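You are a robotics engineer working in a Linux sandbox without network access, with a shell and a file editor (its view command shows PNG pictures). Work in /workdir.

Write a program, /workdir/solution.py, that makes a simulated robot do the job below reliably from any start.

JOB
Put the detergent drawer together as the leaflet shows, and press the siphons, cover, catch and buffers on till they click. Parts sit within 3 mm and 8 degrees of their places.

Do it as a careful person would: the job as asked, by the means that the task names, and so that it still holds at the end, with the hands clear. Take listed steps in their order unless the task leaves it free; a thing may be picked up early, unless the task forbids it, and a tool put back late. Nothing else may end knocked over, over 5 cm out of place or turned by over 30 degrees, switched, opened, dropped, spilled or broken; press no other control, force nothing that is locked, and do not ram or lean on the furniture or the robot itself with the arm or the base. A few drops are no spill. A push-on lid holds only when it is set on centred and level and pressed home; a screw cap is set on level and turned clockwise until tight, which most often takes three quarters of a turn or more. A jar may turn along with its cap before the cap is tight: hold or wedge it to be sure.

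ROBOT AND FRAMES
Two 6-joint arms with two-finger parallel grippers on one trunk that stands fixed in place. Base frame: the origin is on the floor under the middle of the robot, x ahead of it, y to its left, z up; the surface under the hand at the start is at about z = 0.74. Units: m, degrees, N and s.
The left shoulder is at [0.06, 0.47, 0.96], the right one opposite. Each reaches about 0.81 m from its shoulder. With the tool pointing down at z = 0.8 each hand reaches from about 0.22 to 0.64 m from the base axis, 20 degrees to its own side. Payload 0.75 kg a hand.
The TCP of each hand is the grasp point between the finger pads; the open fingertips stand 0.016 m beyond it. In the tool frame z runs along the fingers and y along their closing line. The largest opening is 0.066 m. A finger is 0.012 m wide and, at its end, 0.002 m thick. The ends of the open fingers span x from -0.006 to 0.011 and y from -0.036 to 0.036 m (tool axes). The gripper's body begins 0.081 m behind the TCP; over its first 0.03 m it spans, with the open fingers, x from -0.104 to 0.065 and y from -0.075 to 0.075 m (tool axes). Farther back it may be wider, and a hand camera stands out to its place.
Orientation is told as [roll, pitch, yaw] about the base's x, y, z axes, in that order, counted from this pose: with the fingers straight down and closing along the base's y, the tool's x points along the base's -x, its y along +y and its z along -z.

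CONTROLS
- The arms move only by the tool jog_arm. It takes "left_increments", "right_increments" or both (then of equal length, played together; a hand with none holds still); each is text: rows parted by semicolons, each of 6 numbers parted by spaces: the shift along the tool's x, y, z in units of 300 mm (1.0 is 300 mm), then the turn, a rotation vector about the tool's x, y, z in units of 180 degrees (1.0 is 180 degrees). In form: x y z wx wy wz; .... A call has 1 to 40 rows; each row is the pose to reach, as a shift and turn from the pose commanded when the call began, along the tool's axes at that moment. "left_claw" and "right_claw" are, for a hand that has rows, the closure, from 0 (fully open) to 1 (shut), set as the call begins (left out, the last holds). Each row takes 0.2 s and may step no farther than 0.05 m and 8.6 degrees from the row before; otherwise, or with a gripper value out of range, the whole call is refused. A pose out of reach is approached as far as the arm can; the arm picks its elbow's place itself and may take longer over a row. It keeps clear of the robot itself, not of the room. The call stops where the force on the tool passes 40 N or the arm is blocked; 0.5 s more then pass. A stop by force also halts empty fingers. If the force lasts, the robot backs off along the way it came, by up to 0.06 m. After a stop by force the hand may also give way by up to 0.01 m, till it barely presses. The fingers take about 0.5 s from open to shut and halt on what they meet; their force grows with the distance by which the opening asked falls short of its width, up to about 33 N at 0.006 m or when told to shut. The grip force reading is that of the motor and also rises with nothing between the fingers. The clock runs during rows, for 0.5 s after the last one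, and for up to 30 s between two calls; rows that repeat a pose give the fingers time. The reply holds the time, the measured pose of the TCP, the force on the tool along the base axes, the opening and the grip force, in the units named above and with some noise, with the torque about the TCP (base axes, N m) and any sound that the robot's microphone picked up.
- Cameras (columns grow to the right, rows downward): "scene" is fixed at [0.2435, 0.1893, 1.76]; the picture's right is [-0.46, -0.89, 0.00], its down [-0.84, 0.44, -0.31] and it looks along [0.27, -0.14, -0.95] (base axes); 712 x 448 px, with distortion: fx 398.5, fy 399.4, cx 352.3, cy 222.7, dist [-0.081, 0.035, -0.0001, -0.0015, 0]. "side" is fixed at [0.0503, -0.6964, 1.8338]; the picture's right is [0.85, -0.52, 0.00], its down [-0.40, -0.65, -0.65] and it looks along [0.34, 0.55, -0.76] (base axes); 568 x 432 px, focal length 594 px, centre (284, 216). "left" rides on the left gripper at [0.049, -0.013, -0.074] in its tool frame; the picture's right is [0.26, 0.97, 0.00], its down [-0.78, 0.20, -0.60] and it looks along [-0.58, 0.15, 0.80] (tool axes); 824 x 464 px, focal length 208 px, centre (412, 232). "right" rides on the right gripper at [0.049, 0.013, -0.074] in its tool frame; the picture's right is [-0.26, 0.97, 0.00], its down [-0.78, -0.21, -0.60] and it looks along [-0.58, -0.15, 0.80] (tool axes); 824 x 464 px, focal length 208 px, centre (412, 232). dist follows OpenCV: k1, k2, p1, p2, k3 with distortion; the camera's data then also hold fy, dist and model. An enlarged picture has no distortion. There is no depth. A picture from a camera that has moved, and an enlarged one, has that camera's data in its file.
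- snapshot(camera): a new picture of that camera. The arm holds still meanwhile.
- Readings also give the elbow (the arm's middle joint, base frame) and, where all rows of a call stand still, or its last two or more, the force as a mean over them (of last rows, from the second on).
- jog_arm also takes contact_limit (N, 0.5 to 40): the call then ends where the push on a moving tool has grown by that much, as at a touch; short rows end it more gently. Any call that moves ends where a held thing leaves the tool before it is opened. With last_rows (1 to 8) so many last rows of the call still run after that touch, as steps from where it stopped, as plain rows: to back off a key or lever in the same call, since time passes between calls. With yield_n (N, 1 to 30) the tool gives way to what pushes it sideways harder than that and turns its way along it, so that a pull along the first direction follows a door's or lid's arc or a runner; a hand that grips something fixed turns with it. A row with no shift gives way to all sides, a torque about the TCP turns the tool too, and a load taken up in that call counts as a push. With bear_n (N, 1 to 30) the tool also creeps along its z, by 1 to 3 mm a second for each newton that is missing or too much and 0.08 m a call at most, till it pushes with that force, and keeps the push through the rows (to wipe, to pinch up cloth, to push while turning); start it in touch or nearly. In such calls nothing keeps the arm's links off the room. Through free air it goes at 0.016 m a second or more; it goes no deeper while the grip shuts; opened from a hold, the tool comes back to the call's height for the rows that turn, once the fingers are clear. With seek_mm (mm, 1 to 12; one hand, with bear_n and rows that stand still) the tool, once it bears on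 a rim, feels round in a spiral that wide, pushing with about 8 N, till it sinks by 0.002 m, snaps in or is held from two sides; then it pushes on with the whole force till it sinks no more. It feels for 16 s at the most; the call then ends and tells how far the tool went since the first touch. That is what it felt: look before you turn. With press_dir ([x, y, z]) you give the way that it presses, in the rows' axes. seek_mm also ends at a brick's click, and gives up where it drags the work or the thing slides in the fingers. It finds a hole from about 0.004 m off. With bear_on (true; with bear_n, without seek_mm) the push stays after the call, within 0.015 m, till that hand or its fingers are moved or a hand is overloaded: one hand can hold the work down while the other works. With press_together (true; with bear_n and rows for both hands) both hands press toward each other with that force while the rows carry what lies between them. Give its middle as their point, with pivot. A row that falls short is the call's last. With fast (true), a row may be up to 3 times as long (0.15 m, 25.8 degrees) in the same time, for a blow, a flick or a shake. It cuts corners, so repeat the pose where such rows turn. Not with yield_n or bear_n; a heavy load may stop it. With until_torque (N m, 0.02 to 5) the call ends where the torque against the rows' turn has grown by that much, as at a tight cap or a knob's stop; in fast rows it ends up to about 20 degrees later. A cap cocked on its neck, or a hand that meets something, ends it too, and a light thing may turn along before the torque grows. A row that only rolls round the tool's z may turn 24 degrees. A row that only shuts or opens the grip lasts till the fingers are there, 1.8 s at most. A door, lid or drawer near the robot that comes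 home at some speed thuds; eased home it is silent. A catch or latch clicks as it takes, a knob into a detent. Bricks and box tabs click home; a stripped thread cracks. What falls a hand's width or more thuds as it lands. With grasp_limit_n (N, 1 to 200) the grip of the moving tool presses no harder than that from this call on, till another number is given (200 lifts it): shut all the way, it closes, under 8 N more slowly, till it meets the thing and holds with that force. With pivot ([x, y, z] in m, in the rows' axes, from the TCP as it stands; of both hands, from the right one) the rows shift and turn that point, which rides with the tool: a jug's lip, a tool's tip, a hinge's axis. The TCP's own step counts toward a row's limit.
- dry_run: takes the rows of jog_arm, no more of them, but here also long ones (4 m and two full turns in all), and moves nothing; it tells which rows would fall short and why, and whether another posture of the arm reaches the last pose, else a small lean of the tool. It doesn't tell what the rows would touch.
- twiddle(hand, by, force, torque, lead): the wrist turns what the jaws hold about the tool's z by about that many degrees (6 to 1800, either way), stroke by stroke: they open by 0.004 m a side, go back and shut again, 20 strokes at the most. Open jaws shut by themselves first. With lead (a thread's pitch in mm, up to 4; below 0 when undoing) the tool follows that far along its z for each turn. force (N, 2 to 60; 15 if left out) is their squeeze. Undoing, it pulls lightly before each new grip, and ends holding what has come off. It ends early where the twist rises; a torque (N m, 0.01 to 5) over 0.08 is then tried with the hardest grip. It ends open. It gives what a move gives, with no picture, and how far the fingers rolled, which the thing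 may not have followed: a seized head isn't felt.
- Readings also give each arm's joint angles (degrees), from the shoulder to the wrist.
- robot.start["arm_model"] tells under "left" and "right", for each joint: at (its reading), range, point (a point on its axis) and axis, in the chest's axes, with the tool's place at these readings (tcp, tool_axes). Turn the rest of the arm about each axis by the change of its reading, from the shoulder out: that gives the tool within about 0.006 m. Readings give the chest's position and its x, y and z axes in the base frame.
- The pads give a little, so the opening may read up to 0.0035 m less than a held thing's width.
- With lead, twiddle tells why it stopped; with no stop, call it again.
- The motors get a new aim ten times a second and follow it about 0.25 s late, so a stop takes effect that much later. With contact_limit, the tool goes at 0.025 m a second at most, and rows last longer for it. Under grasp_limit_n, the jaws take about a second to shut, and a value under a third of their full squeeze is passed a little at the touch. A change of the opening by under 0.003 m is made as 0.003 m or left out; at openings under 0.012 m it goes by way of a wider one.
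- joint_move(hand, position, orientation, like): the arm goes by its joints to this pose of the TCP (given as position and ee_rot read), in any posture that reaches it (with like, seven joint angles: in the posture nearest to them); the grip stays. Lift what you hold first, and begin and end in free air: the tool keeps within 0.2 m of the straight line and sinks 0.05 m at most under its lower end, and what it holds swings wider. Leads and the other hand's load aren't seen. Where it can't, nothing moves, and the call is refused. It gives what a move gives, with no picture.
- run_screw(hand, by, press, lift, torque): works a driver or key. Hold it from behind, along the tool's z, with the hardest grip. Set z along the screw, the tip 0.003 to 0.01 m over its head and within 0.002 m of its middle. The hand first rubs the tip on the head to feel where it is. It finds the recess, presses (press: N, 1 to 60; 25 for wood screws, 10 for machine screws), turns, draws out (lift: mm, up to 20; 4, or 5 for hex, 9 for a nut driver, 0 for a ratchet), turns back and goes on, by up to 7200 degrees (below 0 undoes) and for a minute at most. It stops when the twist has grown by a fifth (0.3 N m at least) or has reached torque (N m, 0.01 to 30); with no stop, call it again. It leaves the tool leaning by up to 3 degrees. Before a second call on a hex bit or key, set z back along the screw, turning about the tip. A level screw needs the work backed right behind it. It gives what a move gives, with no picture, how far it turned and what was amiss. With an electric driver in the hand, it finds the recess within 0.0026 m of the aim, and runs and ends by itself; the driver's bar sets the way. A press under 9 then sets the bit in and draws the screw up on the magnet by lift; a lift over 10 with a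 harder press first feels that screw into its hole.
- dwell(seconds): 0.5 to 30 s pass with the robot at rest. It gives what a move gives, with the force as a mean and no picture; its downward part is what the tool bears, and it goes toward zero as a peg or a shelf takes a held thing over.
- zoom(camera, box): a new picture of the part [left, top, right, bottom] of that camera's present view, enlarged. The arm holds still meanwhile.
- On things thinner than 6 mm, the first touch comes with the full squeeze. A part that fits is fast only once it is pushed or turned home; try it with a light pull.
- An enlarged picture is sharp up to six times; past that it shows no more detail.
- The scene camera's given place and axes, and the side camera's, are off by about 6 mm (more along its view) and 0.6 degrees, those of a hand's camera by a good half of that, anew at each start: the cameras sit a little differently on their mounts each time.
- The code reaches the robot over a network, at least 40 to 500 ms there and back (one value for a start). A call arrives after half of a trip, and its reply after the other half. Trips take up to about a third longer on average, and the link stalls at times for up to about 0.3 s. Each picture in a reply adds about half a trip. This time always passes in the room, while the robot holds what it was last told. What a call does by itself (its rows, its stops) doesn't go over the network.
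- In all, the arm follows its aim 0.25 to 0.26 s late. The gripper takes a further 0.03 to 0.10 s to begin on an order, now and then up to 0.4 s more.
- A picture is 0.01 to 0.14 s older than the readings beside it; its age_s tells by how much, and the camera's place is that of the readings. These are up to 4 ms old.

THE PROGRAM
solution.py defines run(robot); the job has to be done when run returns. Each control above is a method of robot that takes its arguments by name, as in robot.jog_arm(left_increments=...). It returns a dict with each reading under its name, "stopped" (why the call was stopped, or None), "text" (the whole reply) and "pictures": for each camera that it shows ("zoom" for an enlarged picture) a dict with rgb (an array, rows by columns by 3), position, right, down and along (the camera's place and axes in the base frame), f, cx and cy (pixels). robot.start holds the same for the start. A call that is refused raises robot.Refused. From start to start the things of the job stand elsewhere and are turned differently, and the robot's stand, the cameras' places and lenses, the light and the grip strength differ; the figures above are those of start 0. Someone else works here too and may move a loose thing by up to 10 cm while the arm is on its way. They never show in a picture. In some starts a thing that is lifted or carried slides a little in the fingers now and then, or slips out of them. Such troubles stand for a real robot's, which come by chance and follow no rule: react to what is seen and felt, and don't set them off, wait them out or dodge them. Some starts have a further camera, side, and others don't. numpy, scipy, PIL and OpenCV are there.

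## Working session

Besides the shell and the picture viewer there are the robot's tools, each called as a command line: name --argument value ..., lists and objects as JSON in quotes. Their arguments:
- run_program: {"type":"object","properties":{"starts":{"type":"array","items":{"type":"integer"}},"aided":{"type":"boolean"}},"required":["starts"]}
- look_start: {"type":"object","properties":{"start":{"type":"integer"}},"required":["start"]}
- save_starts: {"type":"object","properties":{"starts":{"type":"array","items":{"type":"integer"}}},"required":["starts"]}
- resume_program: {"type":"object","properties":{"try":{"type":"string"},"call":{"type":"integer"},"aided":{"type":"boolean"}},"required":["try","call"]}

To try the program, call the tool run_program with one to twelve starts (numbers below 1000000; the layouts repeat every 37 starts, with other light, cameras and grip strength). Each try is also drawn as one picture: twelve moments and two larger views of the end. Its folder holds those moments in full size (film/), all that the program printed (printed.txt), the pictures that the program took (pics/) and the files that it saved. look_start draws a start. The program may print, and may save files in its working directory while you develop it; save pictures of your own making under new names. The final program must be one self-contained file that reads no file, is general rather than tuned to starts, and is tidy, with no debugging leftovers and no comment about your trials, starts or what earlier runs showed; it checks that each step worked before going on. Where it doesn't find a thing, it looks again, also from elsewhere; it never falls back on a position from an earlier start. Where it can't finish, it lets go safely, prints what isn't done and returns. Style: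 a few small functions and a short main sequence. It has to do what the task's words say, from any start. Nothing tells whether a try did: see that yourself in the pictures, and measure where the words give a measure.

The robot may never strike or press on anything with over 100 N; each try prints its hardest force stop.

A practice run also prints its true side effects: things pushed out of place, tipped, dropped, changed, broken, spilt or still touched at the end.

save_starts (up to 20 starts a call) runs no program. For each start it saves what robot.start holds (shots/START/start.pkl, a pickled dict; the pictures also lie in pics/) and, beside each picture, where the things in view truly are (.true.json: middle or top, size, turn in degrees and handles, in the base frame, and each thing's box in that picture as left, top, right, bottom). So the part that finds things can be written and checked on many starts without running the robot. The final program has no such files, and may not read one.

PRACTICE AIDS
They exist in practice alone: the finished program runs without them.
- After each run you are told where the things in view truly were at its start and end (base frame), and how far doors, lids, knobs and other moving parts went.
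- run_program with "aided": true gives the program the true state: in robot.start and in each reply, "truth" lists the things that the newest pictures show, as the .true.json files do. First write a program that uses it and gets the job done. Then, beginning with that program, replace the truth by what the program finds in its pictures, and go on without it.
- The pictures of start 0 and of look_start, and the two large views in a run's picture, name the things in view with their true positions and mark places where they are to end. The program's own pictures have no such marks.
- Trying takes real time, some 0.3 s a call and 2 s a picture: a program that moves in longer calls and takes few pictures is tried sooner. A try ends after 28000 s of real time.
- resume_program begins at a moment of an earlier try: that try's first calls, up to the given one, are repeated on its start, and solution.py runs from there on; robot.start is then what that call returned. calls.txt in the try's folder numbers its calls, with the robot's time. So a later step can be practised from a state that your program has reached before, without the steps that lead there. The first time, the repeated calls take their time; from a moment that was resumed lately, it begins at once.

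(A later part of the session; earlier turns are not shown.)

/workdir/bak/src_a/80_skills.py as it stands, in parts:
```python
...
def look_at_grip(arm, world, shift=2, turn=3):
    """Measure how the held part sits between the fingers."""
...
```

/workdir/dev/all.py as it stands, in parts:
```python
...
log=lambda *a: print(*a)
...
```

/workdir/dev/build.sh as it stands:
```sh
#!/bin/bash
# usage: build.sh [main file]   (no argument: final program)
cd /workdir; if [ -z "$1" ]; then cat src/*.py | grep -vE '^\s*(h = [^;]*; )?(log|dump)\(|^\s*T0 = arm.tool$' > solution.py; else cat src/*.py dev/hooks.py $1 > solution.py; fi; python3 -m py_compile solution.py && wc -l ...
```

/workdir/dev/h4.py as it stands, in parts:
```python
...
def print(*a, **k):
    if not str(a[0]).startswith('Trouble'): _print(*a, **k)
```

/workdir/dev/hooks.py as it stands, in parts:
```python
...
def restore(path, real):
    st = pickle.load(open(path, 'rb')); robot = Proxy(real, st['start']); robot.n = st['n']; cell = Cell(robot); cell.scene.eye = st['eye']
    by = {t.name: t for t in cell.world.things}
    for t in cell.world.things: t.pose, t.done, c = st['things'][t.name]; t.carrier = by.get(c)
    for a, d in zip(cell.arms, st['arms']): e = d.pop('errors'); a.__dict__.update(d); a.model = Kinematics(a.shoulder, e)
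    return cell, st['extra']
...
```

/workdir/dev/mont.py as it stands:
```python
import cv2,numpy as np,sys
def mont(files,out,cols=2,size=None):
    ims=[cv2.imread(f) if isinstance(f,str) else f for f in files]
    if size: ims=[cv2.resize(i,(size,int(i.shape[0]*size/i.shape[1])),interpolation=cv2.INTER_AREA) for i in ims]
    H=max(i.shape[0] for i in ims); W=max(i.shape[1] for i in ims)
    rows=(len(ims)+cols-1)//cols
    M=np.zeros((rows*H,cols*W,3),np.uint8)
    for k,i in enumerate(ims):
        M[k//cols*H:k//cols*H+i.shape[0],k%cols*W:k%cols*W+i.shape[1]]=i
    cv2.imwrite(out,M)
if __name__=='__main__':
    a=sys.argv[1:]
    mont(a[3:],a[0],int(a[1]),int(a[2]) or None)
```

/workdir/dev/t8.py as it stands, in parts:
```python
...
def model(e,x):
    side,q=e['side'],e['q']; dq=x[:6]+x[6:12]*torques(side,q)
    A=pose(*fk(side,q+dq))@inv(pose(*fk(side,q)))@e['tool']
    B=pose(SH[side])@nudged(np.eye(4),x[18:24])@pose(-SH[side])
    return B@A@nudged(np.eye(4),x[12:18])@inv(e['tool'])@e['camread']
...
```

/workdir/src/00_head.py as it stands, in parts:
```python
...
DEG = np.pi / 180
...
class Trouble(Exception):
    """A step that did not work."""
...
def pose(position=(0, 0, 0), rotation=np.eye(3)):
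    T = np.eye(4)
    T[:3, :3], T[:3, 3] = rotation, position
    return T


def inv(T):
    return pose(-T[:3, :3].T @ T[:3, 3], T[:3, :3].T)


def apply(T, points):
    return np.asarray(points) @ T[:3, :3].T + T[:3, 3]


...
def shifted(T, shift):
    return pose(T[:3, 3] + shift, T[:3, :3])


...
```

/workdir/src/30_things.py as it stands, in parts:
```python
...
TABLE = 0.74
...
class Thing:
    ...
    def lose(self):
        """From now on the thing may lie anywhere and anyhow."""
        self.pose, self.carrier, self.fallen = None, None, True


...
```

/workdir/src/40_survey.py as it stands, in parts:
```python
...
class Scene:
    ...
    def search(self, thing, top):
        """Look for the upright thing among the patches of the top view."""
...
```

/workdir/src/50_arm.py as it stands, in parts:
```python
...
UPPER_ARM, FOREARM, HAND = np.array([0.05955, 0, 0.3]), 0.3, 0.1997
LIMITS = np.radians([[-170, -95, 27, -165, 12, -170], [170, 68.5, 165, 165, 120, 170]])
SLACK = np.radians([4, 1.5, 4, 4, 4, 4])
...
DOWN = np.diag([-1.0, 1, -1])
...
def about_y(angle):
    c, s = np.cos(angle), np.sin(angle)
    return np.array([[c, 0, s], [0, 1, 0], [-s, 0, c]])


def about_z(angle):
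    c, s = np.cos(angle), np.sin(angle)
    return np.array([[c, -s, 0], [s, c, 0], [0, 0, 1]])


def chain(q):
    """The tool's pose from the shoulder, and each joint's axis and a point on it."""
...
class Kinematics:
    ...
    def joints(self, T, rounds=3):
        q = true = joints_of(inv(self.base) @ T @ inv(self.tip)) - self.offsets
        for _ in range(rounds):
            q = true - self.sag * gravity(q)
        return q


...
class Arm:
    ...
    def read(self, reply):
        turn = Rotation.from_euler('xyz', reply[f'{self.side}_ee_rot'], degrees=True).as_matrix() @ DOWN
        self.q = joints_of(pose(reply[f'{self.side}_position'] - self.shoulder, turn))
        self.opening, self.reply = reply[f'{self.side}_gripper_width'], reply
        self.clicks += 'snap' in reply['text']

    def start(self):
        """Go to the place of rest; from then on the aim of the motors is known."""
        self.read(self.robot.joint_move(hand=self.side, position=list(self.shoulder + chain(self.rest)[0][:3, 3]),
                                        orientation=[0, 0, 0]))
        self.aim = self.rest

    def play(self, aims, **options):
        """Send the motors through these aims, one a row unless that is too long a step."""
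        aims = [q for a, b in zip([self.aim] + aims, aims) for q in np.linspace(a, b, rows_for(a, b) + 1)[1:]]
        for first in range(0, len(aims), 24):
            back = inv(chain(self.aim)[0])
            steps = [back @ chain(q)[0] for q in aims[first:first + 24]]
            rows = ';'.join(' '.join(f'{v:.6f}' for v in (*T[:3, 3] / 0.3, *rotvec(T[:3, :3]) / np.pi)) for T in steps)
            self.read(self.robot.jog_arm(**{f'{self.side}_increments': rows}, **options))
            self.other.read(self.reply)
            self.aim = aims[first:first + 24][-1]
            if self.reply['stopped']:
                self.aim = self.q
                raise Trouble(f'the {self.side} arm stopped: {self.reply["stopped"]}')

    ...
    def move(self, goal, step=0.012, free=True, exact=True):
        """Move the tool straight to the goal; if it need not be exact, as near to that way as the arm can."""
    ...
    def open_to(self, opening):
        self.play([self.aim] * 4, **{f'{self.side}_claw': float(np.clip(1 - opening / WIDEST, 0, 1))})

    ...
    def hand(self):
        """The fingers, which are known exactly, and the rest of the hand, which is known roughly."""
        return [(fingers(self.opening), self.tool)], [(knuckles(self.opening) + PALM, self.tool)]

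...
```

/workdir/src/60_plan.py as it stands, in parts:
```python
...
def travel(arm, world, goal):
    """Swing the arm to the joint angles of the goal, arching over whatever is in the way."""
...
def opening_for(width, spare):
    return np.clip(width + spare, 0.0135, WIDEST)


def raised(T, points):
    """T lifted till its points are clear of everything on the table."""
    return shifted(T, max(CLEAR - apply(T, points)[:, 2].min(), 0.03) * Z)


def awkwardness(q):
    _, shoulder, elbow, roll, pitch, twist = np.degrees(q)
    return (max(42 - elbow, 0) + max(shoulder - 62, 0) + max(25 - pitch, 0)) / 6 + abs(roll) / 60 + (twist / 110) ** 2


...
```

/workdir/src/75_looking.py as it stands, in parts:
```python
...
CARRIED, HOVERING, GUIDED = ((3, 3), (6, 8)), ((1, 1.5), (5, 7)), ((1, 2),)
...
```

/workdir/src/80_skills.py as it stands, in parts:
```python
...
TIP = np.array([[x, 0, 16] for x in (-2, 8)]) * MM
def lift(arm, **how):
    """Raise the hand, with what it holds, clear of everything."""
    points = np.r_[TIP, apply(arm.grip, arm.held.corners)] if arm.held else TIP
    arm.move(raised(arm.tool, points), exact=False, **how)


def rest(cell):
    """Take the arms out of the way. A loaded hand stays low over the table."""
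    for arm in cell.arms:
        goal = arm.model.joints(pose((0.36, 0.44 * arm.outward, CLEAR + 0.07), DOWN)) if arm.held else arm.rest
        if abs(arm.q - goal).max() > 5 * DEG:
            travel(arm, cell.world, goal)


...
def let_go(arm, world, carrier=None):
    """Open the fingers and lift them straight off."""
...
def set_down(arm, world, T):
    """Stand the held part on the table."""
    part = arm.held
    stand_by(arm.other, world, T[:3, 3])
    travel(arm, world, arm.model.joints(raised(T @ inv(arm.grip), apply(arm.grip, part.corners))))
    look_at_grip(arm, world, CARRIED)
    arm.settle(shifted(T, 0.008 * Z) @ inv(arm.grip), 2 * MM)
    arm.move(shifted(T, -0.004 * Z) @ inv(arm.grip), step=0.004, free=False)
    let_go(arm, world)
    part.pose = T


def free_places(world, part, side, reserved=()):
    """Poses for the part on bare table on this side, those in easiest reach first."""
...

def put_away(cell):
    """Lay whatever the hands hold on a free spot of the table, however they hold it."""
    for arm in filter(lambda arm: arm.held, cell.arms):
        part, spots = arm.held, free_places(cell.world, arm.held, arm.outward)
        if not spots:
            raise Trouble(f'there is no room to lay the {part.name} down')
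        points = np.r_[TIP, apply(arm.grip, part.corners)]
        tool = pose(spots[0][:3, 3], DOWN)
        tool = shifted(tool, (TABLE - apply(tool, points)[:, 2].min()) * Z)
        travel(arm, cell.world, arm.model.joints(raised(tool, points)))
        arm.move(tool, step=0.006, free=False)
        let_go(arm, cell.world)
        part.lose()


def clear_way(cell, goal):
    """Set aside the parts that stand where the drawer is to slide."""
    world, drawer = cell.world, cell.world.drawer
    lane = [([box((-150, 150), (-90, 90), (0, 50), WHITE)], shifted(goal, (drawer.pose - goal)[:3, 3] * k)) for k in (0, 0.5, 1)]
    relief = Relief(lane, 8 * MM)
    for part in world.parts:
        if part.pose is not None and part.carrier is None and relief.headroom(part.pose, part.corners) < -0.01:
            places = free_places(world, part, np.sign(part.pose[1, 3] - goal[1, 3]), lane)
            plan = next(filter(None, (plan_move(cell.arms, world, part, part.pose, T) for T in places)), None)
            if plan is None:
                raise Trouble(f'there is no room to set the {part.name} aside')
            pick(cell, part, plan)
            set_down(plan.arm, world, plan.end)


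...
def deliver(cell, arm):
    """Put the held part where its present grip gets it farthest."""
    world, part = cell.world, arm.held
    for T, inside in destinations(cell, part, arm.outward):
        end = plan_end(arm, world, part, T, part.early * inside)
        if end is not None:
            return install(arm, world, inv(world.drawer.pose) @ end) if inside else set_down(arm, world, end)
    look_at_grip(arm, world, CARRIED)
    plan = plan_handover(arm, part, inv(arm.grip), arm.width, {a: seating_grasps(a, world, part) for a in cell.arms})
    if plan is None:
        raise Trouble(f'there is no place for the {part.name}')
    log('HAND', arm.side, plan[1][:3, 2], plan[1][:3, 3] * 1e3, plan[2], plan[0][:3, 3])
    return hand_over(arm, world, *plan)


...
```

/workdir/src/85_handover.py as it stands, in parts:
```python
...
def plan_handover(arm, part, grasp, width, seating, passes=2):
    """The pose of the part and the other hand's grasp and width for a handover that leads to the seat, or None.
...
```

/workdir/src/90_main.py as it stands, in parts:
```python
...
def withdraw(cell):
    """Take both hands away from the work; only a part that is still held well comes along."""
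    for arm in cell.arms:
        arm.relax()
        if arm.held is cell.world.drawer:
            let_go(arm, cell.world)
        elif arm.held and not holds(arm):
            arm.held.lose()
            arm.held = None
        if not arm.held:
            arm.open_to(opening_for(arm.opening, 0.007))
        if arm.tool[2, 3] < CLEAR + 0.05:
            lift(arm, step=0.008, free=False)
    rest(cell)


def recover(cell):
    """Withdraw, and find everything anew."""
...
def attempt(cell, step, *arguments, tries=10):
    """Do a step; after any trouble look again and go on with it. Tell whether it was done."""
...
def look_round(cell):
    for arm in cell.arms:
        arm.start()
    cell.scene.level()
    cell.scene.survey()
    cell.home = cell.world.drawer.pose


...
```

```bash
cd /workdir; python3 - <<'E'
s=open('src/80_skills.py').read()
a=s.index('def put_away'); b=s.index('def clear_way')
s=s[:a]+'''def put_away(cell):
    """Lay whatever the hands hold on a free spot of the table, however they hold it; a round part with its top toward the robot."""
    for arm in filter(lambda arm: arm.held, cell.arms):
        part, spots = arm.held, free_places(cell.world, arm.held, arm.outward)
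        if not spots:
            raise Trouble(f'there is no room to lay the {part.name} down')
        points, turn = np.r_[TIP, apply(arm.grip, part.corners)], 0 if part.turns else np.arctan2(*arm.grip[1::-1, 2])
        above = raised(pose(spots[0][:3, 3], about_z(turn) @ DOWN), points)
        travel(arm, cell.world, np.clip(arm.model.joints(above), *LIMITS))
        arm.move(shifted(arm.tool, (TABLE - apply(arm.tool, points)[:, 2].min()) * Z), step=0.006, free=False, exact=False)
        arm.open_to(opening_for(arm.width, 0.003))
        let_go(arm, cell.world)
        part.lose()


'''+s[b:]
s=s.replace('''    look_at_grip(arm, world, CARRIED)
    plan = plan_handover(arm''','''    if not part.turns and abs(arm.grip[2, 2]) < 0.5:
        return put_away(cell)
    look_at_grip(arm, world, CARRIED)
    plan = plan_handover(arm''')
s=s.replace('''"""Put the held part where its present grip gets it farthest."""''','''"""Put the held part where its present grip gets it farthest: into the drawer, on the table or into the other hand."""''')
open('src/80_skills.py','w').write(s)
E
cat > /tmp/t.py <<'E'
exec(open('/workdir/dev/all.py').read())
for h in (0,30,90,200):
    g=inv(pose(rotation=DOWN))@pose(rotation=about_z(h*DEG)@about_y(np.pi/2))
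    turn=np.arctan2(*g[1::-1,2]); print(h,(about_z(turn)@DOWN@g[:3,:3])[:,2])
E
python3 /tmp/t.py
cat > dev/h5.py <<'E'
RESUME = '/workdir/runs/039_start47/cp_drop_far_buffer.pkl'
NAMES = ['far buffer']
def run(real):
    cell, extra = restore(RESUME, real); cell.home = extra['home']; world = cell.world
    for part in world.parts:
        part.fallen = part.pose is None
    try:
        for part in world.parts:
            if part.name in NAMES:
                log('RESULT', part.name, attempt(cell, put_on, part, tries=4))
        rest(cell)
    except Exception as t:
        print('FAILED', repr(t)); log(traceback.format_exc())
    print('real %.0f' % (time.time() - _T0))
E
dev/build.sh dev/h5.py
```

```text
0 [-1.  0.  0.]
30 [-1. -0.  0.]
90 [-1. -0.  0.]
200 [-1.  0.  0.]
2056 solution.py
```

resume_program --try "039_start47" --call 775

```text
start 47: the program ran to its end; ended at 1943 s after 145 calls; force stops 0; side effects: none; picture: runs/040_start47/film.png
truly, at the start (base frame, m): long divider middle [0.552, 0.18, 0.768], turned -1.0 degrees; long divider middle [0.551, 0.132, 0.768], turned -1.0 degrees; liquid gate middle [0.677, -0.305, 0.776], turned -107.0 degrees; prewash baffle middle [0.723, -0.319, 0.776], turned -107.0 degrees; powder sieve middle [0.695, -0.413, 0.771], turned -104.0 degrees; drawer front middle [0.637, 0.258, 0.77], turned -106.0 degrees; blue siphon middle [0.596, -0.307, 0.76], turned -113.0 degrees; pink siphon middle [0.556, -0.305, 0.76], turned -102.0 degrees; softener cover middle [0.621, -0.434, 0.749], turned -82.0 degrees; rubber buffer middle [0.393, -0.213, 0.748], turned -86.0 degrees; rubber buffer middle [0.414, -0.289, 0.748], turned -65.0 degrees; release catch middle [0.38, -0.346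, 0.749], turned -114.0 degrees; detergent drawer middle [0.55, -0.082, 0.773], turned -90.0 degrees; divider holder middle [0.552, 0.158, 0.748], turned -91.0 degrees; gate holder middle [0.7, -0.312, 0.748], turned -107.0 degrees
truly, at the end (base frame, m): long divider middle [0.378, -0.078, 0.768], turned -94.0 degrees; long divider middle [0.422, -0.081, 0.769], turned 86.0 degrees; liquid gate middle [0.354, -0.096, 0.776], turned 177.0 degrees; prewash baffle middle [0.446, -0.063, 0.778], turned -4.0 degrees; powder sieve middle [0.44, -0.155, 0.778], turned -94.0 degrees; drawer front middle [0.637, 0.258, 0.77], turned -106.0 degrees; blue siphon middle [0.395, -0.164, 0.767], turned -127.0 degrees; pink siphon middle [0.405, -0.018, 0.767], turned -155.0 degrees; softener cover middle [0.395, -0.146, 0.801], turned -94.0 degrees; rubber buffer middle [0.438, -0.345, 0.748], turned -98.0 degrees; rubber buffer middle [0.345, -0.291, 0.749], turned -75.0 degrees; release catch middle [0.38, -0.346, 0.749], turned -114.0 degrees
Trouble: the fingers did not close on the far buffer.
Trouble: the fingers did not close on the far buffer.
Trouble: the fingers did not close on the far buffer.
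Trouble: the fingers did not close on the far buffer.
real 1721
```

```bash
cd /workdir; grep -vE "move|measure" runs/040_start47/log.txt | cut -c1-170 | head -70
```

```text
1266   fit 1 judge far buffer s0.74 n91 [-0.4 -0.3  2.1] [ 3.5 -2.  -0.5] 0.2s
1266   fit 2 judge far buffer s0.74 n47 [ 1.3 -0.1 -2.6] [-0.8 -0.6  0.8] 0.0s
1266   fit 3 judge far buffer s0.74 n42 [ 1.   0.9 -2.4] [ 1.  -0.4 -0.3] 0.0s
1266   fit 4 judge far buffer s0.71 n47 [-0.6  1.1 -2.5] [-0.   1.5  0. ] 0.0s
1266   fit 5 judge far buffer s0.55 n41 [-0.4  0.7 -0.3] [-0.2  1.3  0.4] 0.0s
1267   fit 6 judge far buffer s0.32 n44 [ 0.5 -0.6  0.8] [-0.3 -2.3 -0.1] 0.2s
1267   fit 7 judge far buffer s0.35 n25 [-0.1 -1.   0.1] [-2.4  0.2 -0.3] 0.0s
1267   fit 8 judge far buffer s0.37 n24 [-0.4  1.3 -0.5] [2.5 1.8 0.6] 0.0s
1267   fit 9 judge far buffer s0.38 n31 [-0.9 -0.1 -1.6] [ 2.5 -3.8 -0.6] 0.0s
1267   fit 10 judge far buffer s0.33 n17 [-1.  -0.5  0.1] [1.  1.8 0.2] 0.0s
1267   fit 11 judge far buffer s0.56 n83 [0.2 0.1 1.5] [-1.7 -2.3 -0.2] 0.1s
1267   fit 12 judge far buffer s0.53 n41 [ 1.2 -0.4 -2.5] [-0.7  0.1  0.6] 0.0s
1267   fit 13 judge far buffer s0.56 n39 [ 0.7  0.7 -2. ] [ 0.7 -0.1 -0.4] 0.0s
1267   fit 14 judge far buffer s0.57 n61 [-1.7  0.2 -1.2] [ 2.4 -2.3 -2.1] 0.0s
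1267   fit 15 judge far buffer s0.74 n56 [-1.1  0.2 -0.1] [-0.5  1.2  0. ] 0.0s
1267   fit 16 judge far buffer s0.29 n47 [-0.9  0.1 -1. ] [-4.3 -4.2 -1. ] 0.2s
1267   fit 17 judge far buffer s0.38 n32 [ 0.2 -0.1 -0.6] [-4.3 -0.6 -0.6] 0.0s
1268   fit 18 judge far buffer s0.26 n19 [ 0.3 -0.  -0.4] [2.5 2.3 0.1] 0.1s
1268   fit 19 judge far buffer s0.33 n30 [-1.  -0.4 -3. ] [ 1.  -2.6  1.1] 0.0s
1268   fit 20 judge far buffer s0.33 n20 [ 1.7  1.1 -0. ] [-2.9  0.7 -0.3] 0.0s
1268   poses 4 [(1.38, -0.0), (1.25, 0.0)]
1269 PLAN far_buffer right cost 10.3 lean -48 [-0.    7.27 19.21] 0.018000000000000002 True
1285 TEXT ["right hand out of reach, approached as far as the arm can: row 12 (row 12: the arm would meet the robot's body; short by 0.004 m and 1.0 degrees)"]
1286   fit 21 look_at far buffer s0.71 n44 [-0.5  1.  -2.9] [-0.2  0.9  0.2] 0.1s
1286   fit 22 look_at far buffer s0.72 n45 [ 0.   0.1 -0.5] [-0.1  0.2  0. ] 0.1s
1287 TEXT ["right hand out of reach, approached as far as the arm can: row 2 (row 2: the arm would meet the robot's body; short by 0.005 m and 0.0 degrees)"]
1290 TEXT ["right hand out of reach, approached as far as the arm can: row 6 (row 6: the arm would meet the robot's body; short by 0.005 m and 0.0 degrees)"]
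1298   opening 0.0 of 18.000000000000004
1298 TROUBLE the fingers did not close on the far buffer ['  File "solution.py", line 1454, in take_hold']
1357   fit 36 judge far buffer s0.41 n56 [ 1.4 -0.1 -3. ] [-5.1 -0.6  3. ] 0.1s
1358   fit 37 judge far buffer s0.55 n49 [-1.7 -0.4 -0.3] [-0.4 -0.2  0.2] 0.0s
1358   fit 38 judge far buffer s0.30 n17 [-1.5 -1.   0.7] [-1.7  0.2  0.2] 0.0s
1358   fit 39 judge far buffer s0.33 n22 [-2.   0.8 -1.5] [ 1.   0.5 -0.7] 0.0s
1358   fit 40 judge far buffer s0.57 n43 [-0.4  0.9 -0.1] [-3.8 -0.9  0.7] 0.0s
1358   fit 41 judge far buffer s0.29 n38 [ 0.5 -0.5  0.3] [ 1.7 -1.8  1.1] 0.1s
1358   fit 42 judge far buffer s0.31 n20 [ 0.  -0.2 -0.3] [-1.7 -0.6  0.2] 0.0s
1358   fit 43 judge far buffer s0.29 n18 [ 0.2  0.3 -0.6] [ 1.7 -0.6  0.4] 0.0s
1358   fit 44 judge far buffer s0.32 n23 [-0.1 -0.2 -0.6] [1.3 0.4 0.1] 0.0s
1358   fit 45 judge far buffer s0.33 n17 [-0.2 -0.   0. ] [-1.6  0.9  0. ] 0.0s
1358   fit 46 judge far buffer s0.73 n86 [-0.8 -0.6  3.1] [ 5.9 -1.5 -0.4] 0.1s
1358   fit 47 judge far buffer s0.71 n41 [ 0.9 -0.1 -2.8] [ 0.6 -0.   0.5] 0.0s
1358   fit 48 judge far buffer s0.70 n40 [ 0.8  0.8 -2.7] [-0.1 -0.4 -0.7] 0.0s
1358   fit 49 judge far buffer s0.66 n49 [ 0.1  0.4 -1.1] [ 3.   1.4 -0.5] 0.0s
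1358   fit 50 judge far buffer s0.64 n44 [ 0.1  1.2 -0.5] [0.1 1.6 0.4] 0.0s
1358   fit 51 judge far buffer s0.38 n47 [0.1 0.  1.3] [3.5 1.9 1.9] 0.1s
1359   fit 52 judge far buffer s0.52 n29 [ 0.6 -0.3  0.4] [-4.7 -1.2  1.7] 0.0s
1359   fit 53 judge far buffer s0.48 n39 [-0.4 -1.3  2.8] [5.2 1.3 1.4] 0.0s
1359   fit 54 judge far buffer s0.23 n18 [ 0.4 -1.6 -0.2] [4.  1.2 1.1] 0.0s
1359   fit 55 judge far buffer s0.64 n30 [ 0.2  0.4 -0.2] [-4.8 -1.1  1.5] 0.0s
1359   fit 56 judge far buffer s0.55 n77 [-0.3 -0.3  2.2] [ 5.3 -1.2 -0.1] 0.1s
1359   fit 57 judge far buffer s0.56 n39 [ 0.8 -0.1 -2.4] [0.5 0.7 0. ] 0.0s
1359   fit 58 judge far buffer s0.55 n37 [ 0.6  0.8 -2.2] [-0.5 -0.1 -0.4] 0.0s
1359   fit 59 judge far buffer s0.59 n61 [-0.4 -0.1  0. ] [-0.4 -0.2 -0.9] 0.0s
1359   fit 60 judge far buffer s0.75 n48 [-0.5  0.9 -0.3] [-0.2  2.1 -0. ] 0.0s
1359   fit 61 judge far buffer s0.25 n37 [-1.  -0.4  0. ] [-2.4 -2.3 -2.8] 0.1s
1359   fit 62 judge far buffer s0.33 n25 [ 0.5 -0.  -1.1] [-3.2 -0.3  0. ] 0.0s
1359   fit 63 judge far buffer s0.24 n17 [-1.3  1.1  0.2] [-1.9 -3.6 -0.4] 0.0s
1359   fit 64 judge far buffer s0.21 n18 [0.4 0.8 0.4] [ 0.8 -0.5 -0.1] 0.0s
1359   fit 65 judge far buffer s0.32 n19 [ 0.6  1.7 -0.1] [0.4 1.6 0.4] 0.0s
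1359   poses 6 [(1.27, -0.1), (1.17, 0.0), (0.74, 0.1), (0.66, 0.1)]
1361 PLAN far_buffer right cost 10.4 lean -48 [-0.    7.27 19.21] 0.018000000000000002 True
1383   fit 66 look_at far buffer s0.68 n39 [-0.7  0.7 -2.7] [-0.   0.2  0. ] 0.1s
1383   fit 67 look_at far buffer s0.69 n40 [ 0.   0.1 -0.5] [-0.   0.  -0.1] 0.0s
1385 TEXT ["right hand out of reach, approached as far as the arm can: row 9 (row 9: the arm would meet the robot's body; short by 0.009 m and 0.0 degrees)"]
1401   opening 0.0 of 18.000000000000004
1401 TROUBLE the fingers did not close on the far buffer ['  File "solution.py", line 1454, in take_hold']
1471   fit 81 judge far buffer s0.63 n74 [-0.4  0.8  2.3] [-1.3 -3.9  7.7] 0.2s
1472   fit 82 judge far buffer s0.76 n45 [ 0.4 -0.1 -2. ] [1.2 1.1 1.1] 0.0s
1472   fit 83 judge far buffer s0.73 n42 [ 0.6  0.8 -1.9] [-1.3  0.2  0.3] 0.0s
1472   fit 84 judge far buffer s0.48 n47 [0.2 0.1 1.1] [ 2.5 -2.9 -2. ] 0.0s
```

```bash
cd /workdir; sed -n '/1269 PLAN/,/1298 TROUBLE/p' runs/040_start47/log.txt | cut -c1-190; grep -E "PLAN|opening|poses" runs/040_start47/log.txt; python3 dev/mont.py v/m.jpg 3 520 runs/040_start47/f021_0.jpg runs/040_start47/f066_0.jpg runs/040_start47/f001_0.jpg runs/040_start47/f001_1.jpg runs/040_start47/f001_2.jpg runs/040_start47/f001_3.jpg
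```

```text
1269 PLAN far_buffer right cost 10.3 lean -48 [-0.    7.27 19.21] 0.018000000000000002 True
1278    move l 17 q [-50. -15. 127.  -4.  62.  13.] err [-0.7 -0.5 -0.9] dq [-0.06  0.12  0.06 -0.19 -0.08 -0.14] 
1285 TEXT ["right hand out of reach, approached as far as the arm can: row 12 (row 12: the arm would meet the robot's body; short by 0.004 m and 1.0 degrees)"]
1285    move r 38 q [  45.    6.  153. -139.   28.  -14.] err [ 8.4 -3.9  4.6] dq [-0.82 -0.17 -0.66  1.98  0.79  0.17] 
1286   fit 21 look_at far buffer s0.71 n44 [-0.5  1.  -2.9] [-0.2  0.9  0.2] 0.1s
1286   fit 22 look_at far buffer s0.72 n45 [ 0.   0.1 -0.5] [-0.1  0.2  0. ] 0.1s
1287 TEXT ["right hand out of reach, approached as far as the arm can: row 2 (row 2: the arm would meet the robot's body; short by 0.005 m and 0.0 degrees)"]
1287    move r 6 q [  47.   24.  154. -153.   43.    5.] err [23.5 -3.3 53.9] dq [ -2.56 -13.9   -1.27  11.61  -9.57 -11.7 ] 
1289    move r 5 q [  47.   24.  154. -153.   43.    5.] err [23.5 -5.9 54.2] dq [ -2.99 -14.22  -1.07  11.67  -9.9  -11.93] 
1290 TEXT ["right hand out of reach, approached as far as the arm can: row 6 (row 6: the arm would meet the robot's body; short by 0.005 m and 0.0 degrees)"]
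1290    move r 5 q [  47.   24.  154. -153.   43.    5.] err [24.5 -6.1 58.7] dq [ -2.93 -15.41  -1.29  13.82 -10.78 -13.85] 
1291    move r 6 q [  47.   24.  154. -153.   43.    5.] err [23.8 -4.7 57.1] dq [ -2.89 -14.91  -1.14  12.18 -10.3  -12.64] 
1292    move r 7 q [  45.   29.  151. -156.   44.    6.] err [28.  -4.5 58.6] dq [ -3.01 -13.9   -0.93   9.62  -9.21  -9.3 ] 
1294    move r 6 q [  45.   29.  151. -156.   44.    6.] err [25.9 -4.2 60. ] dq [ -2.79 -14.51  -0.65   9.89  -9.67  -9.51] 
1295    move r 6 q [  45.   29.  151. -156.   44.    6.] err [26.5 -5.7 58.4] dq [ -2.9  -14.15  -0.74  10.31  -9.55  -9.91] 
1297    move r 6 q [  45.   29.  151. -156.   44.    6.] err [26.2 -5.2 57.8] dq [ -2.8  -14.05  -0.81  10.38  -9.64 -10.08] 
1298   opening 0.0 of 18.000000000000004
1298 TROUBLE the fingers did not close on the far buffer ['  File "solution.py", line 1454, in take_hold']
1268   poses 4 [(1.38, -0.0), (1.25, 0.0)]
1269 PLAN far_buffer right cost 10.3 lean -48 [-0.    7.27 19.21] 0.018000000000000002 True
1298   opening 0.0 of 18.000000000000004
1359   poses 6 [(1.27, -0.1), (1.17, 0.0), (0.74, 0.1), (0.66, 0.1)]
1361 PLAN far_buffer right cost 10.4 lean -48 [-0.    7.27 19.21] 0.018000000000000002 True
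1401   opening 0.0 of 18.000000000000004
1474   poses 6 [(1.21, -0.1), (1.18, 0.0), (0.78, 0.1), (0.62, 0.1)]
1501 PLAN far_buffer right cost 3.6 pinch P [0. 1. 0.] [  0. -10.   5.] 0.018000000000000002
1551   opening 0.0 of 18.000000000000004
1617   poses 6 [(1.33, -0.0), (1.23, 0.0), (0.7, -0.1)]
1665 PLAN far_buffer right cost 3.8 pinch P [0. 1. 0.] [  0. -10.   5.] 0.018000000000000002
1713   opening 0.0 of 18.000000000000004
```

View /workdir/v/m.jpg

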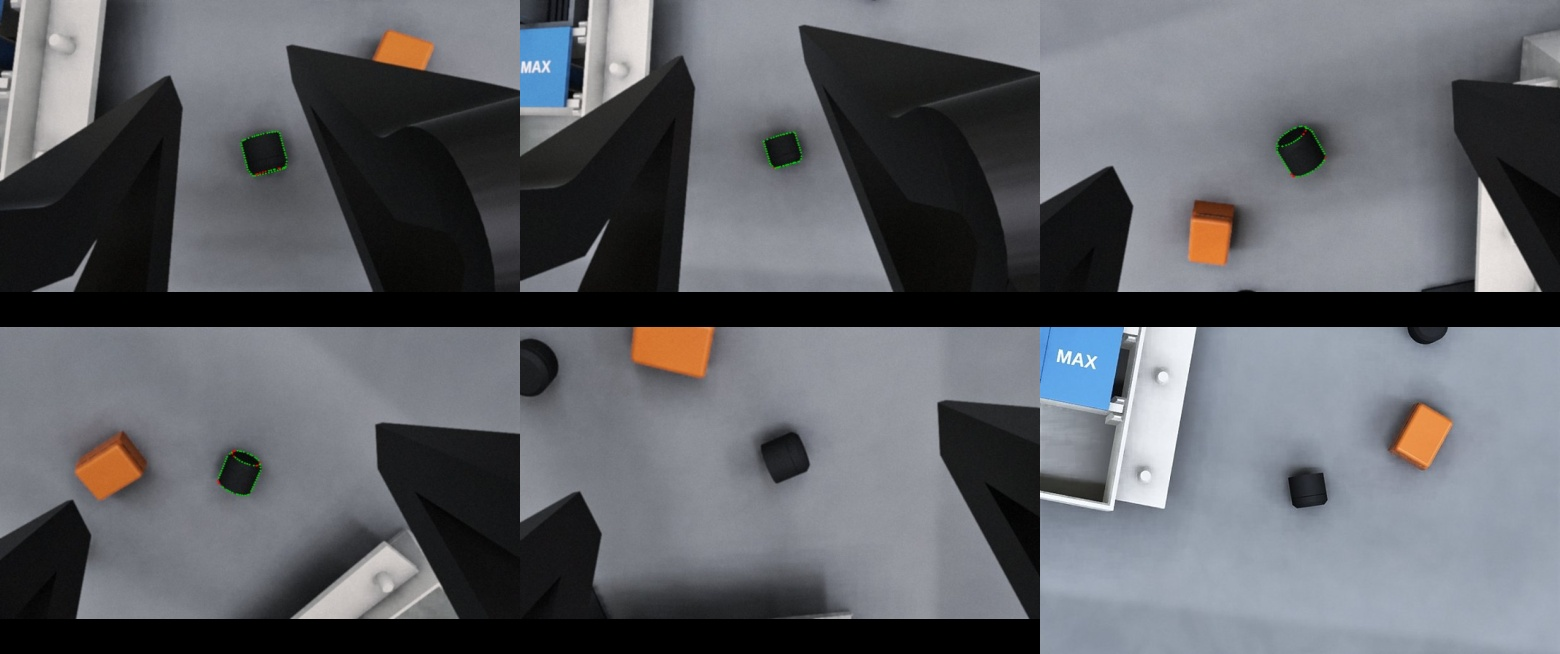

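```bash
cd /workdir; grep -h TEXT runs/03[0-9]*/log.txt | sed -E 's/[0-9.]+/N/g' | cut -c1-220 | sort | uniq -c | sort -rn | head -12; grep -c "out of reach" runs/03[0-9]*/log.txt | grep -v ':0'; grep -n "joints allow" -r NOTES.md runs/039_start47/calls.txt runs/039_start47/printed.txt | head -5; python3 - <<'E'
import glob,re,numpy as np
Q=[]
for f in glob.glob('/workdir/runs/03[0-9]*/log.txt'):
    for l in open(f):
        m=re.search(r'move (\w) \d+ q \[(.*?)\]',l)
        if m: Q.append([float(v) for v in m.group(2).split()])
Q=np.array(Q); print(len(Q),Q.min(0),Q.max(0)); print(np.histogram(Q[:,2],range(120,171,5))); print(Q[Q[:,2]>145][::5][:30])
E
```

```text
    126  N TEXT ['heard: snap']
     40 N TEXT ['heard: snap']
      3  N TEXT ['heard: thud']
      1  N TEXT ['stopped in row N (right hand): the held thing left the tool; the commanded pose is now the measured one']
7086 [ -79.  -42.   23. -123.   15. -148.] [ 87.  69. 148. 119. 117. 149.]
(array([497,  40,  46,  41,   7,  13,   0,   0,   0,   0]), array([120, 125, 130, 135, 140, 145, 150, 155, 160, 165, 170]))
[[ 32. -40. 148.   7.  59. -26.]
 [ 38. -41. 147.   3.  59. -18.]
 [ 33. -41. 148.   9.  60. -25.]]
```

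```bash
cd /workdir; python3 - <<'E'
s=open('src/50_arm.py').read()
a=s.index('    def start(self):'); b=s.index('    def play(')
s=s[:a]+'''    def anchor(self, aim):
        """Send the motors to this aim outright. Jogs are relative, so from then on their aim is known."""
        T = chain(aim)[0]
        angles = Rotation.from_matrix(T[:3, :3] @ DOWN).as_euler('xyz', degrees=True)
        self.read(self.robot.joint_move(hand=self.side, position=list(self.shoulder + T[:3, 3]), orientation=list(angles)))
        self.aim = aim

'''+s[b:]
s=s.replace('''            if self.reply['stopped']:
                self.aim = self.q
                raise Trouble(f'the {self.side} arm stopped: {self.reply["stopped"]}')''','''            if self.reply['stopped'] or 'short by' in self.reply['text']:
                self.aim = self.q
                raise Trouble(f'the {self.side} arm stopped: {self.reply["stopped"] or "out of reach"}')''')
s=s.replace("[170, 68.5, 165, 165, 120, 170]","[170, 68.5, 150, 165, 120, 170]")
open('src/50_arm.py','w').write(s)
s=open('src/60_plan.py').read()
s=s.replace("return (max(42 - elbow, 0) + max(shoulder - 62, 0)","return (max(42 - elbow, elbow - 135, 0) + max(shoulder - 62, 0)")
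open('src/60_plan.py','w').write(s)
s=open('src/90_main.py').read()
s=s.replace("arm.start()","arm.anchor(arm.rest)")
s=s.replace('''            lift(arm, step=0.008, free=False)
    rest(cell)
''','''            lift(arm, step=0.008, free=False)
    rest(cell)
    for arm in cell.arms:
        arm.anchor(arm.aim)
''')
open('src/90_main.py','w').write(s)
E
grep -n "start()" src/*.py; cat src/70_calibrate.py; dev/build.sh dev/h5.py
```

```text
# ---------------------------------------------------------------- calibrating an arm

def find_mount(arm):
    """Measure where the camera sits on the hand, from the outline of the fingers."""
    for opening in (0.04, 0.016):
        arm.open_to(opening)
        shape = fingers(arm.opening)
        view = arm.view(apply(arm.tool, np.concatenate([s.corners for s in shape])))
        fit = Fit([view], shape, arm.tool, spread_of([4 if opening > 0.03 else 1] * 3, [0.2] * 3), veil=arm.hand()[1])
        if fit.score > 0.5:
            arm.mount = inv(fit.pose) @ view.pose


def facing(arm, place, target, lean=0, roll=0, twist=0):
    """Joint angles with the tool at the place and its camera toward the target."""
    heading = np.arctan2(*(target - place)[1::-1]) + arm.outward * twist * DEG
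    turn = about_z(heading) @ about_y(-lean * DEG) @ rot(arm.outward * roll * DEG * X) @ DOWN
    return np.clip(arm.model.joints(pose(place, turn)), LIMITS[0] + 5 * DEG, LIMITS[1] - 5 * DEG)


def find_drawer(cell):
    """Find the drawer with the scene camera, or else with the camera of a free hand from high above."""
    if cell.scene.find_drawer():
        return
    for arm in (arm for arm in cell.arms if not arm.held):
        arm.open_to(WIDEST)
        travel(arm, cell.world, facing(arm, np.array([0.34, 0.12 * arm.outward, TABLE + 0.26]), np.array([0.6, 0, TABLE])))
        seen = Scene(cell.robot, cell.world, arm.side, arm.tool @ arm.mount).find_drawer(height=6, tilt=3)
        travel(arm, cell.world, arm.rest)
        if seen:
            return
    raise Trouble('the drawer is not to be seen')


def lookouts(arm, target):
    """Joint angles from which the camera faces the target, in varied postures."""
    bearing = np.arctan2(*(target - arm.shoulder)[1::-1])
    for swing, reach, height, *turns in ((0, 0.44, 0.2, 8, 0, 0), (-18, 0.52, 0.15, 25, 15, 20), (-3, 0.58, 0.14, 12, -20, -25),
                                         (15, 0.56, 0.15, 30, 0, 10), (28, 0.5, 0.17, 10, 20, -15), (8, 0.5, 0.13, -5, -10, 30)):
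        place = arm.shoulder + about_z(bearing + arm.outward * swing * DEG) @ X * reach
        yield facing(arm, np.r_[place[:2], TABLE + height], target, *turns)


def locate(view, solids, T, shift, turn, others, veil):
    """Correct the view's pose by solids that lie at T; give the weights of that measure, or None if it fails."""
    carry = np.eye(6)
    carry[:3, 3:] = np.cross(T[:3, 3] - view.pose[:3, 3], np.eye(3))
    fit = Fit([view], solids, T, carry @ spread_of([shift] * 3, [turn] * 3), others, veil, spacing=3)
    if fit.score > 0.45:
        view.pose = T @ inv(fit.pose) @ view.pose
        doubt = np.linalg.inv(carry.T @ fit.information @ carry + np.eye(6)) + spread_of([0.5] * 3, [0.12] * 3) ** 2
        return np.linalg.cholesky(np.linalg.inv(doubt)).T
    return None


def sighting(arm, world, q, view, shift, turn):
    """The pose of the camera by the drawer and its mat in the view, and the weights of that measure."""
    tool = arm.model.tool(q)
    view.pose, T = tool @ arm.mount, world.drawer.pose
    mat = [Solid(apply(inv(T) @ world.mat.pose, s.corners) / MM, DARK) for s in world.mat.solids if world.mat.pose is not None]
    weights = locate(view, world.drawer.solids + mat, T, shift, turn, [], [(fingers(arm.opening) + knuckles(arm.opening), tool)])
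    return None if weights is None else (q, view.pose, weights)


def learn(arm, sightings):
    """Fit the arm's errors to the sightings; give the number of sightings that agree."""
    def misses(errors):
        model = Kinematics(arm.shoulder, errors)
        return np.concatenate([errors] + [weights @ gap(seen, model.tool(q) @ arm.mount) for q, seen, weights in sightings])

    sightings = [s for s in sightings if s is not None]
    result = least_squares(misses, arm.model.errors, loss='soft_l1', f_scale=2, xtol=1e-3)
    arm.model = Kinematics(arm.shoulder, result.x)
    return (np.linalg.norm(result.fun[24:].reshape(-1, 6), axis=1) < 7).sum()


def calibrate(cell, arm):
    """Look at the drawer from several postures, and learn from that where the tool truly is."""
    world = cell.world
    find_mount(arm)
    arm.open_to(WIDEST)
    shots, sightings = [], []
    for goal in lookouts(arm, world.drawer.pose[:3, 3]):
        travel(arm, world, goal)
        shots.append((arm.q, arm.view()))
        sightings.append(sighting(arm, world, *shots[-1], *((8, 2) if any(sightings) else (12, 3.5))))
        learn(arm, sightings)
    agreeing = learn(arm, [sighting(arm, world, *shot, 3, 0.7) for shot in shots])
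    travel(arm, world, arm.rest)
    before = world.drawer.pose
    find_drawer(cell)
    moved = np.linalg.norm(apply(world.drawer.pose, world.drawer.corners) - apply(before, world.drawer.corners), axis=1).max()
    log('  moved', moved * 1e3)
    if moved < 4 * MM:
        world.drawer.pose = before
    if agreeing < 4 or moved >= 4 * MM:
        raise Trouble(f'the {arm.side} arm could not be calibrated')
2059 solution.py
```

resume_program --try "039_start47" --call 775

```text
start 47: the program ran to its end; ended at 2618 s after 341 calls; force stops 1, the hardest at 40 N; side effects: none; picture: runs/041_start47/film.png
truly, at the start (base frame, m): long divider middle [0.552, 0.18, 0.768], turned -1.0 degrees; long divider middle [0.551, 0.132, 0.768], turned -1.0 degrees; liquid gate middle [0.677, -0.305, 0.776], turned -107.0 degrees; prewash baffle middle [0.723, -0.319, 0.776], turned -107.0 degrees; powder sieve middle [0.695, -0.413, 0.771], turned -104.0 degrees; drawer front middle [0.637, 0.258, 0.77], turned -106.0 degrees; blue siphon middle [0.596, -0.307, 0.76], turned -113.0 degrees; pink siphon middle [0.556, -0.305, 0.76], turned -102.0 degrees; softener cover middle [0.621, -0.434, 0.749], turned -82.0 degrees; rubber buffer middle [0.393, -0.213, 0.748], turned -86.0 degrees; rubber buffer middle [0.414, -0.289, 0.748], turned -65.0 degrees; release catch middle [0.38, -0.346, 0.749], turned -114.0 degrees; detergent drawer middle [0.55, -0.082, 0.773], turned -90.0 degrees; divider holder middle [0.552, 0.158, 0.748], turned -91.0 degrees; gate holder middle [0.7, -0.312, 0.748], turned -107.0 degrees
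truly, at the end (base frame, m): long divider middle [0.379, -0.08, 0.768], turned -96.0 degrees; long divider middle [0.424, -0.084, 0.769], turned 84.0 degrees; liquid gate middle [0.355, -0.098, 0.776], turned 174.0 degrees; prewash baffle middle [0.448, -0.067, 0.778], turned -7.0 degrees; powder sieve middle [0.438, -0.16, 0.778], turned -97.0 degrees; drawer front middle [0.637, 0.258, 0.77], turned -106.0 degrees; blue siphon middle [0.393, -0.166, 0.767], turned -129.0 degrees; pink siphon middle [0.408, -0.021, 0.767], turned -157.0 degrees; softener cover middle [0.394, -0.148, 0.801], turned -96.0 degrees; rubber buffer middle [0.438, -0.345, 0.748], turned -98.0 degrees; rubber buffer middle [0.438, -0.215, 0.787], turned -110.0 degrees; release catch middle [0.38, -0.346, 0.749], turned -114.0 degrees
Trouble: the far buffer cannot be brought to its place.
Trouble: the far buffer cannot be brought to its place.
Trouble: the right arm stopped: stopped in row 2 (right hand): the force on the tool passed its limit at 40 N (the readings are from after the stop); the commanded pose is now the measured one.
real 1618
```

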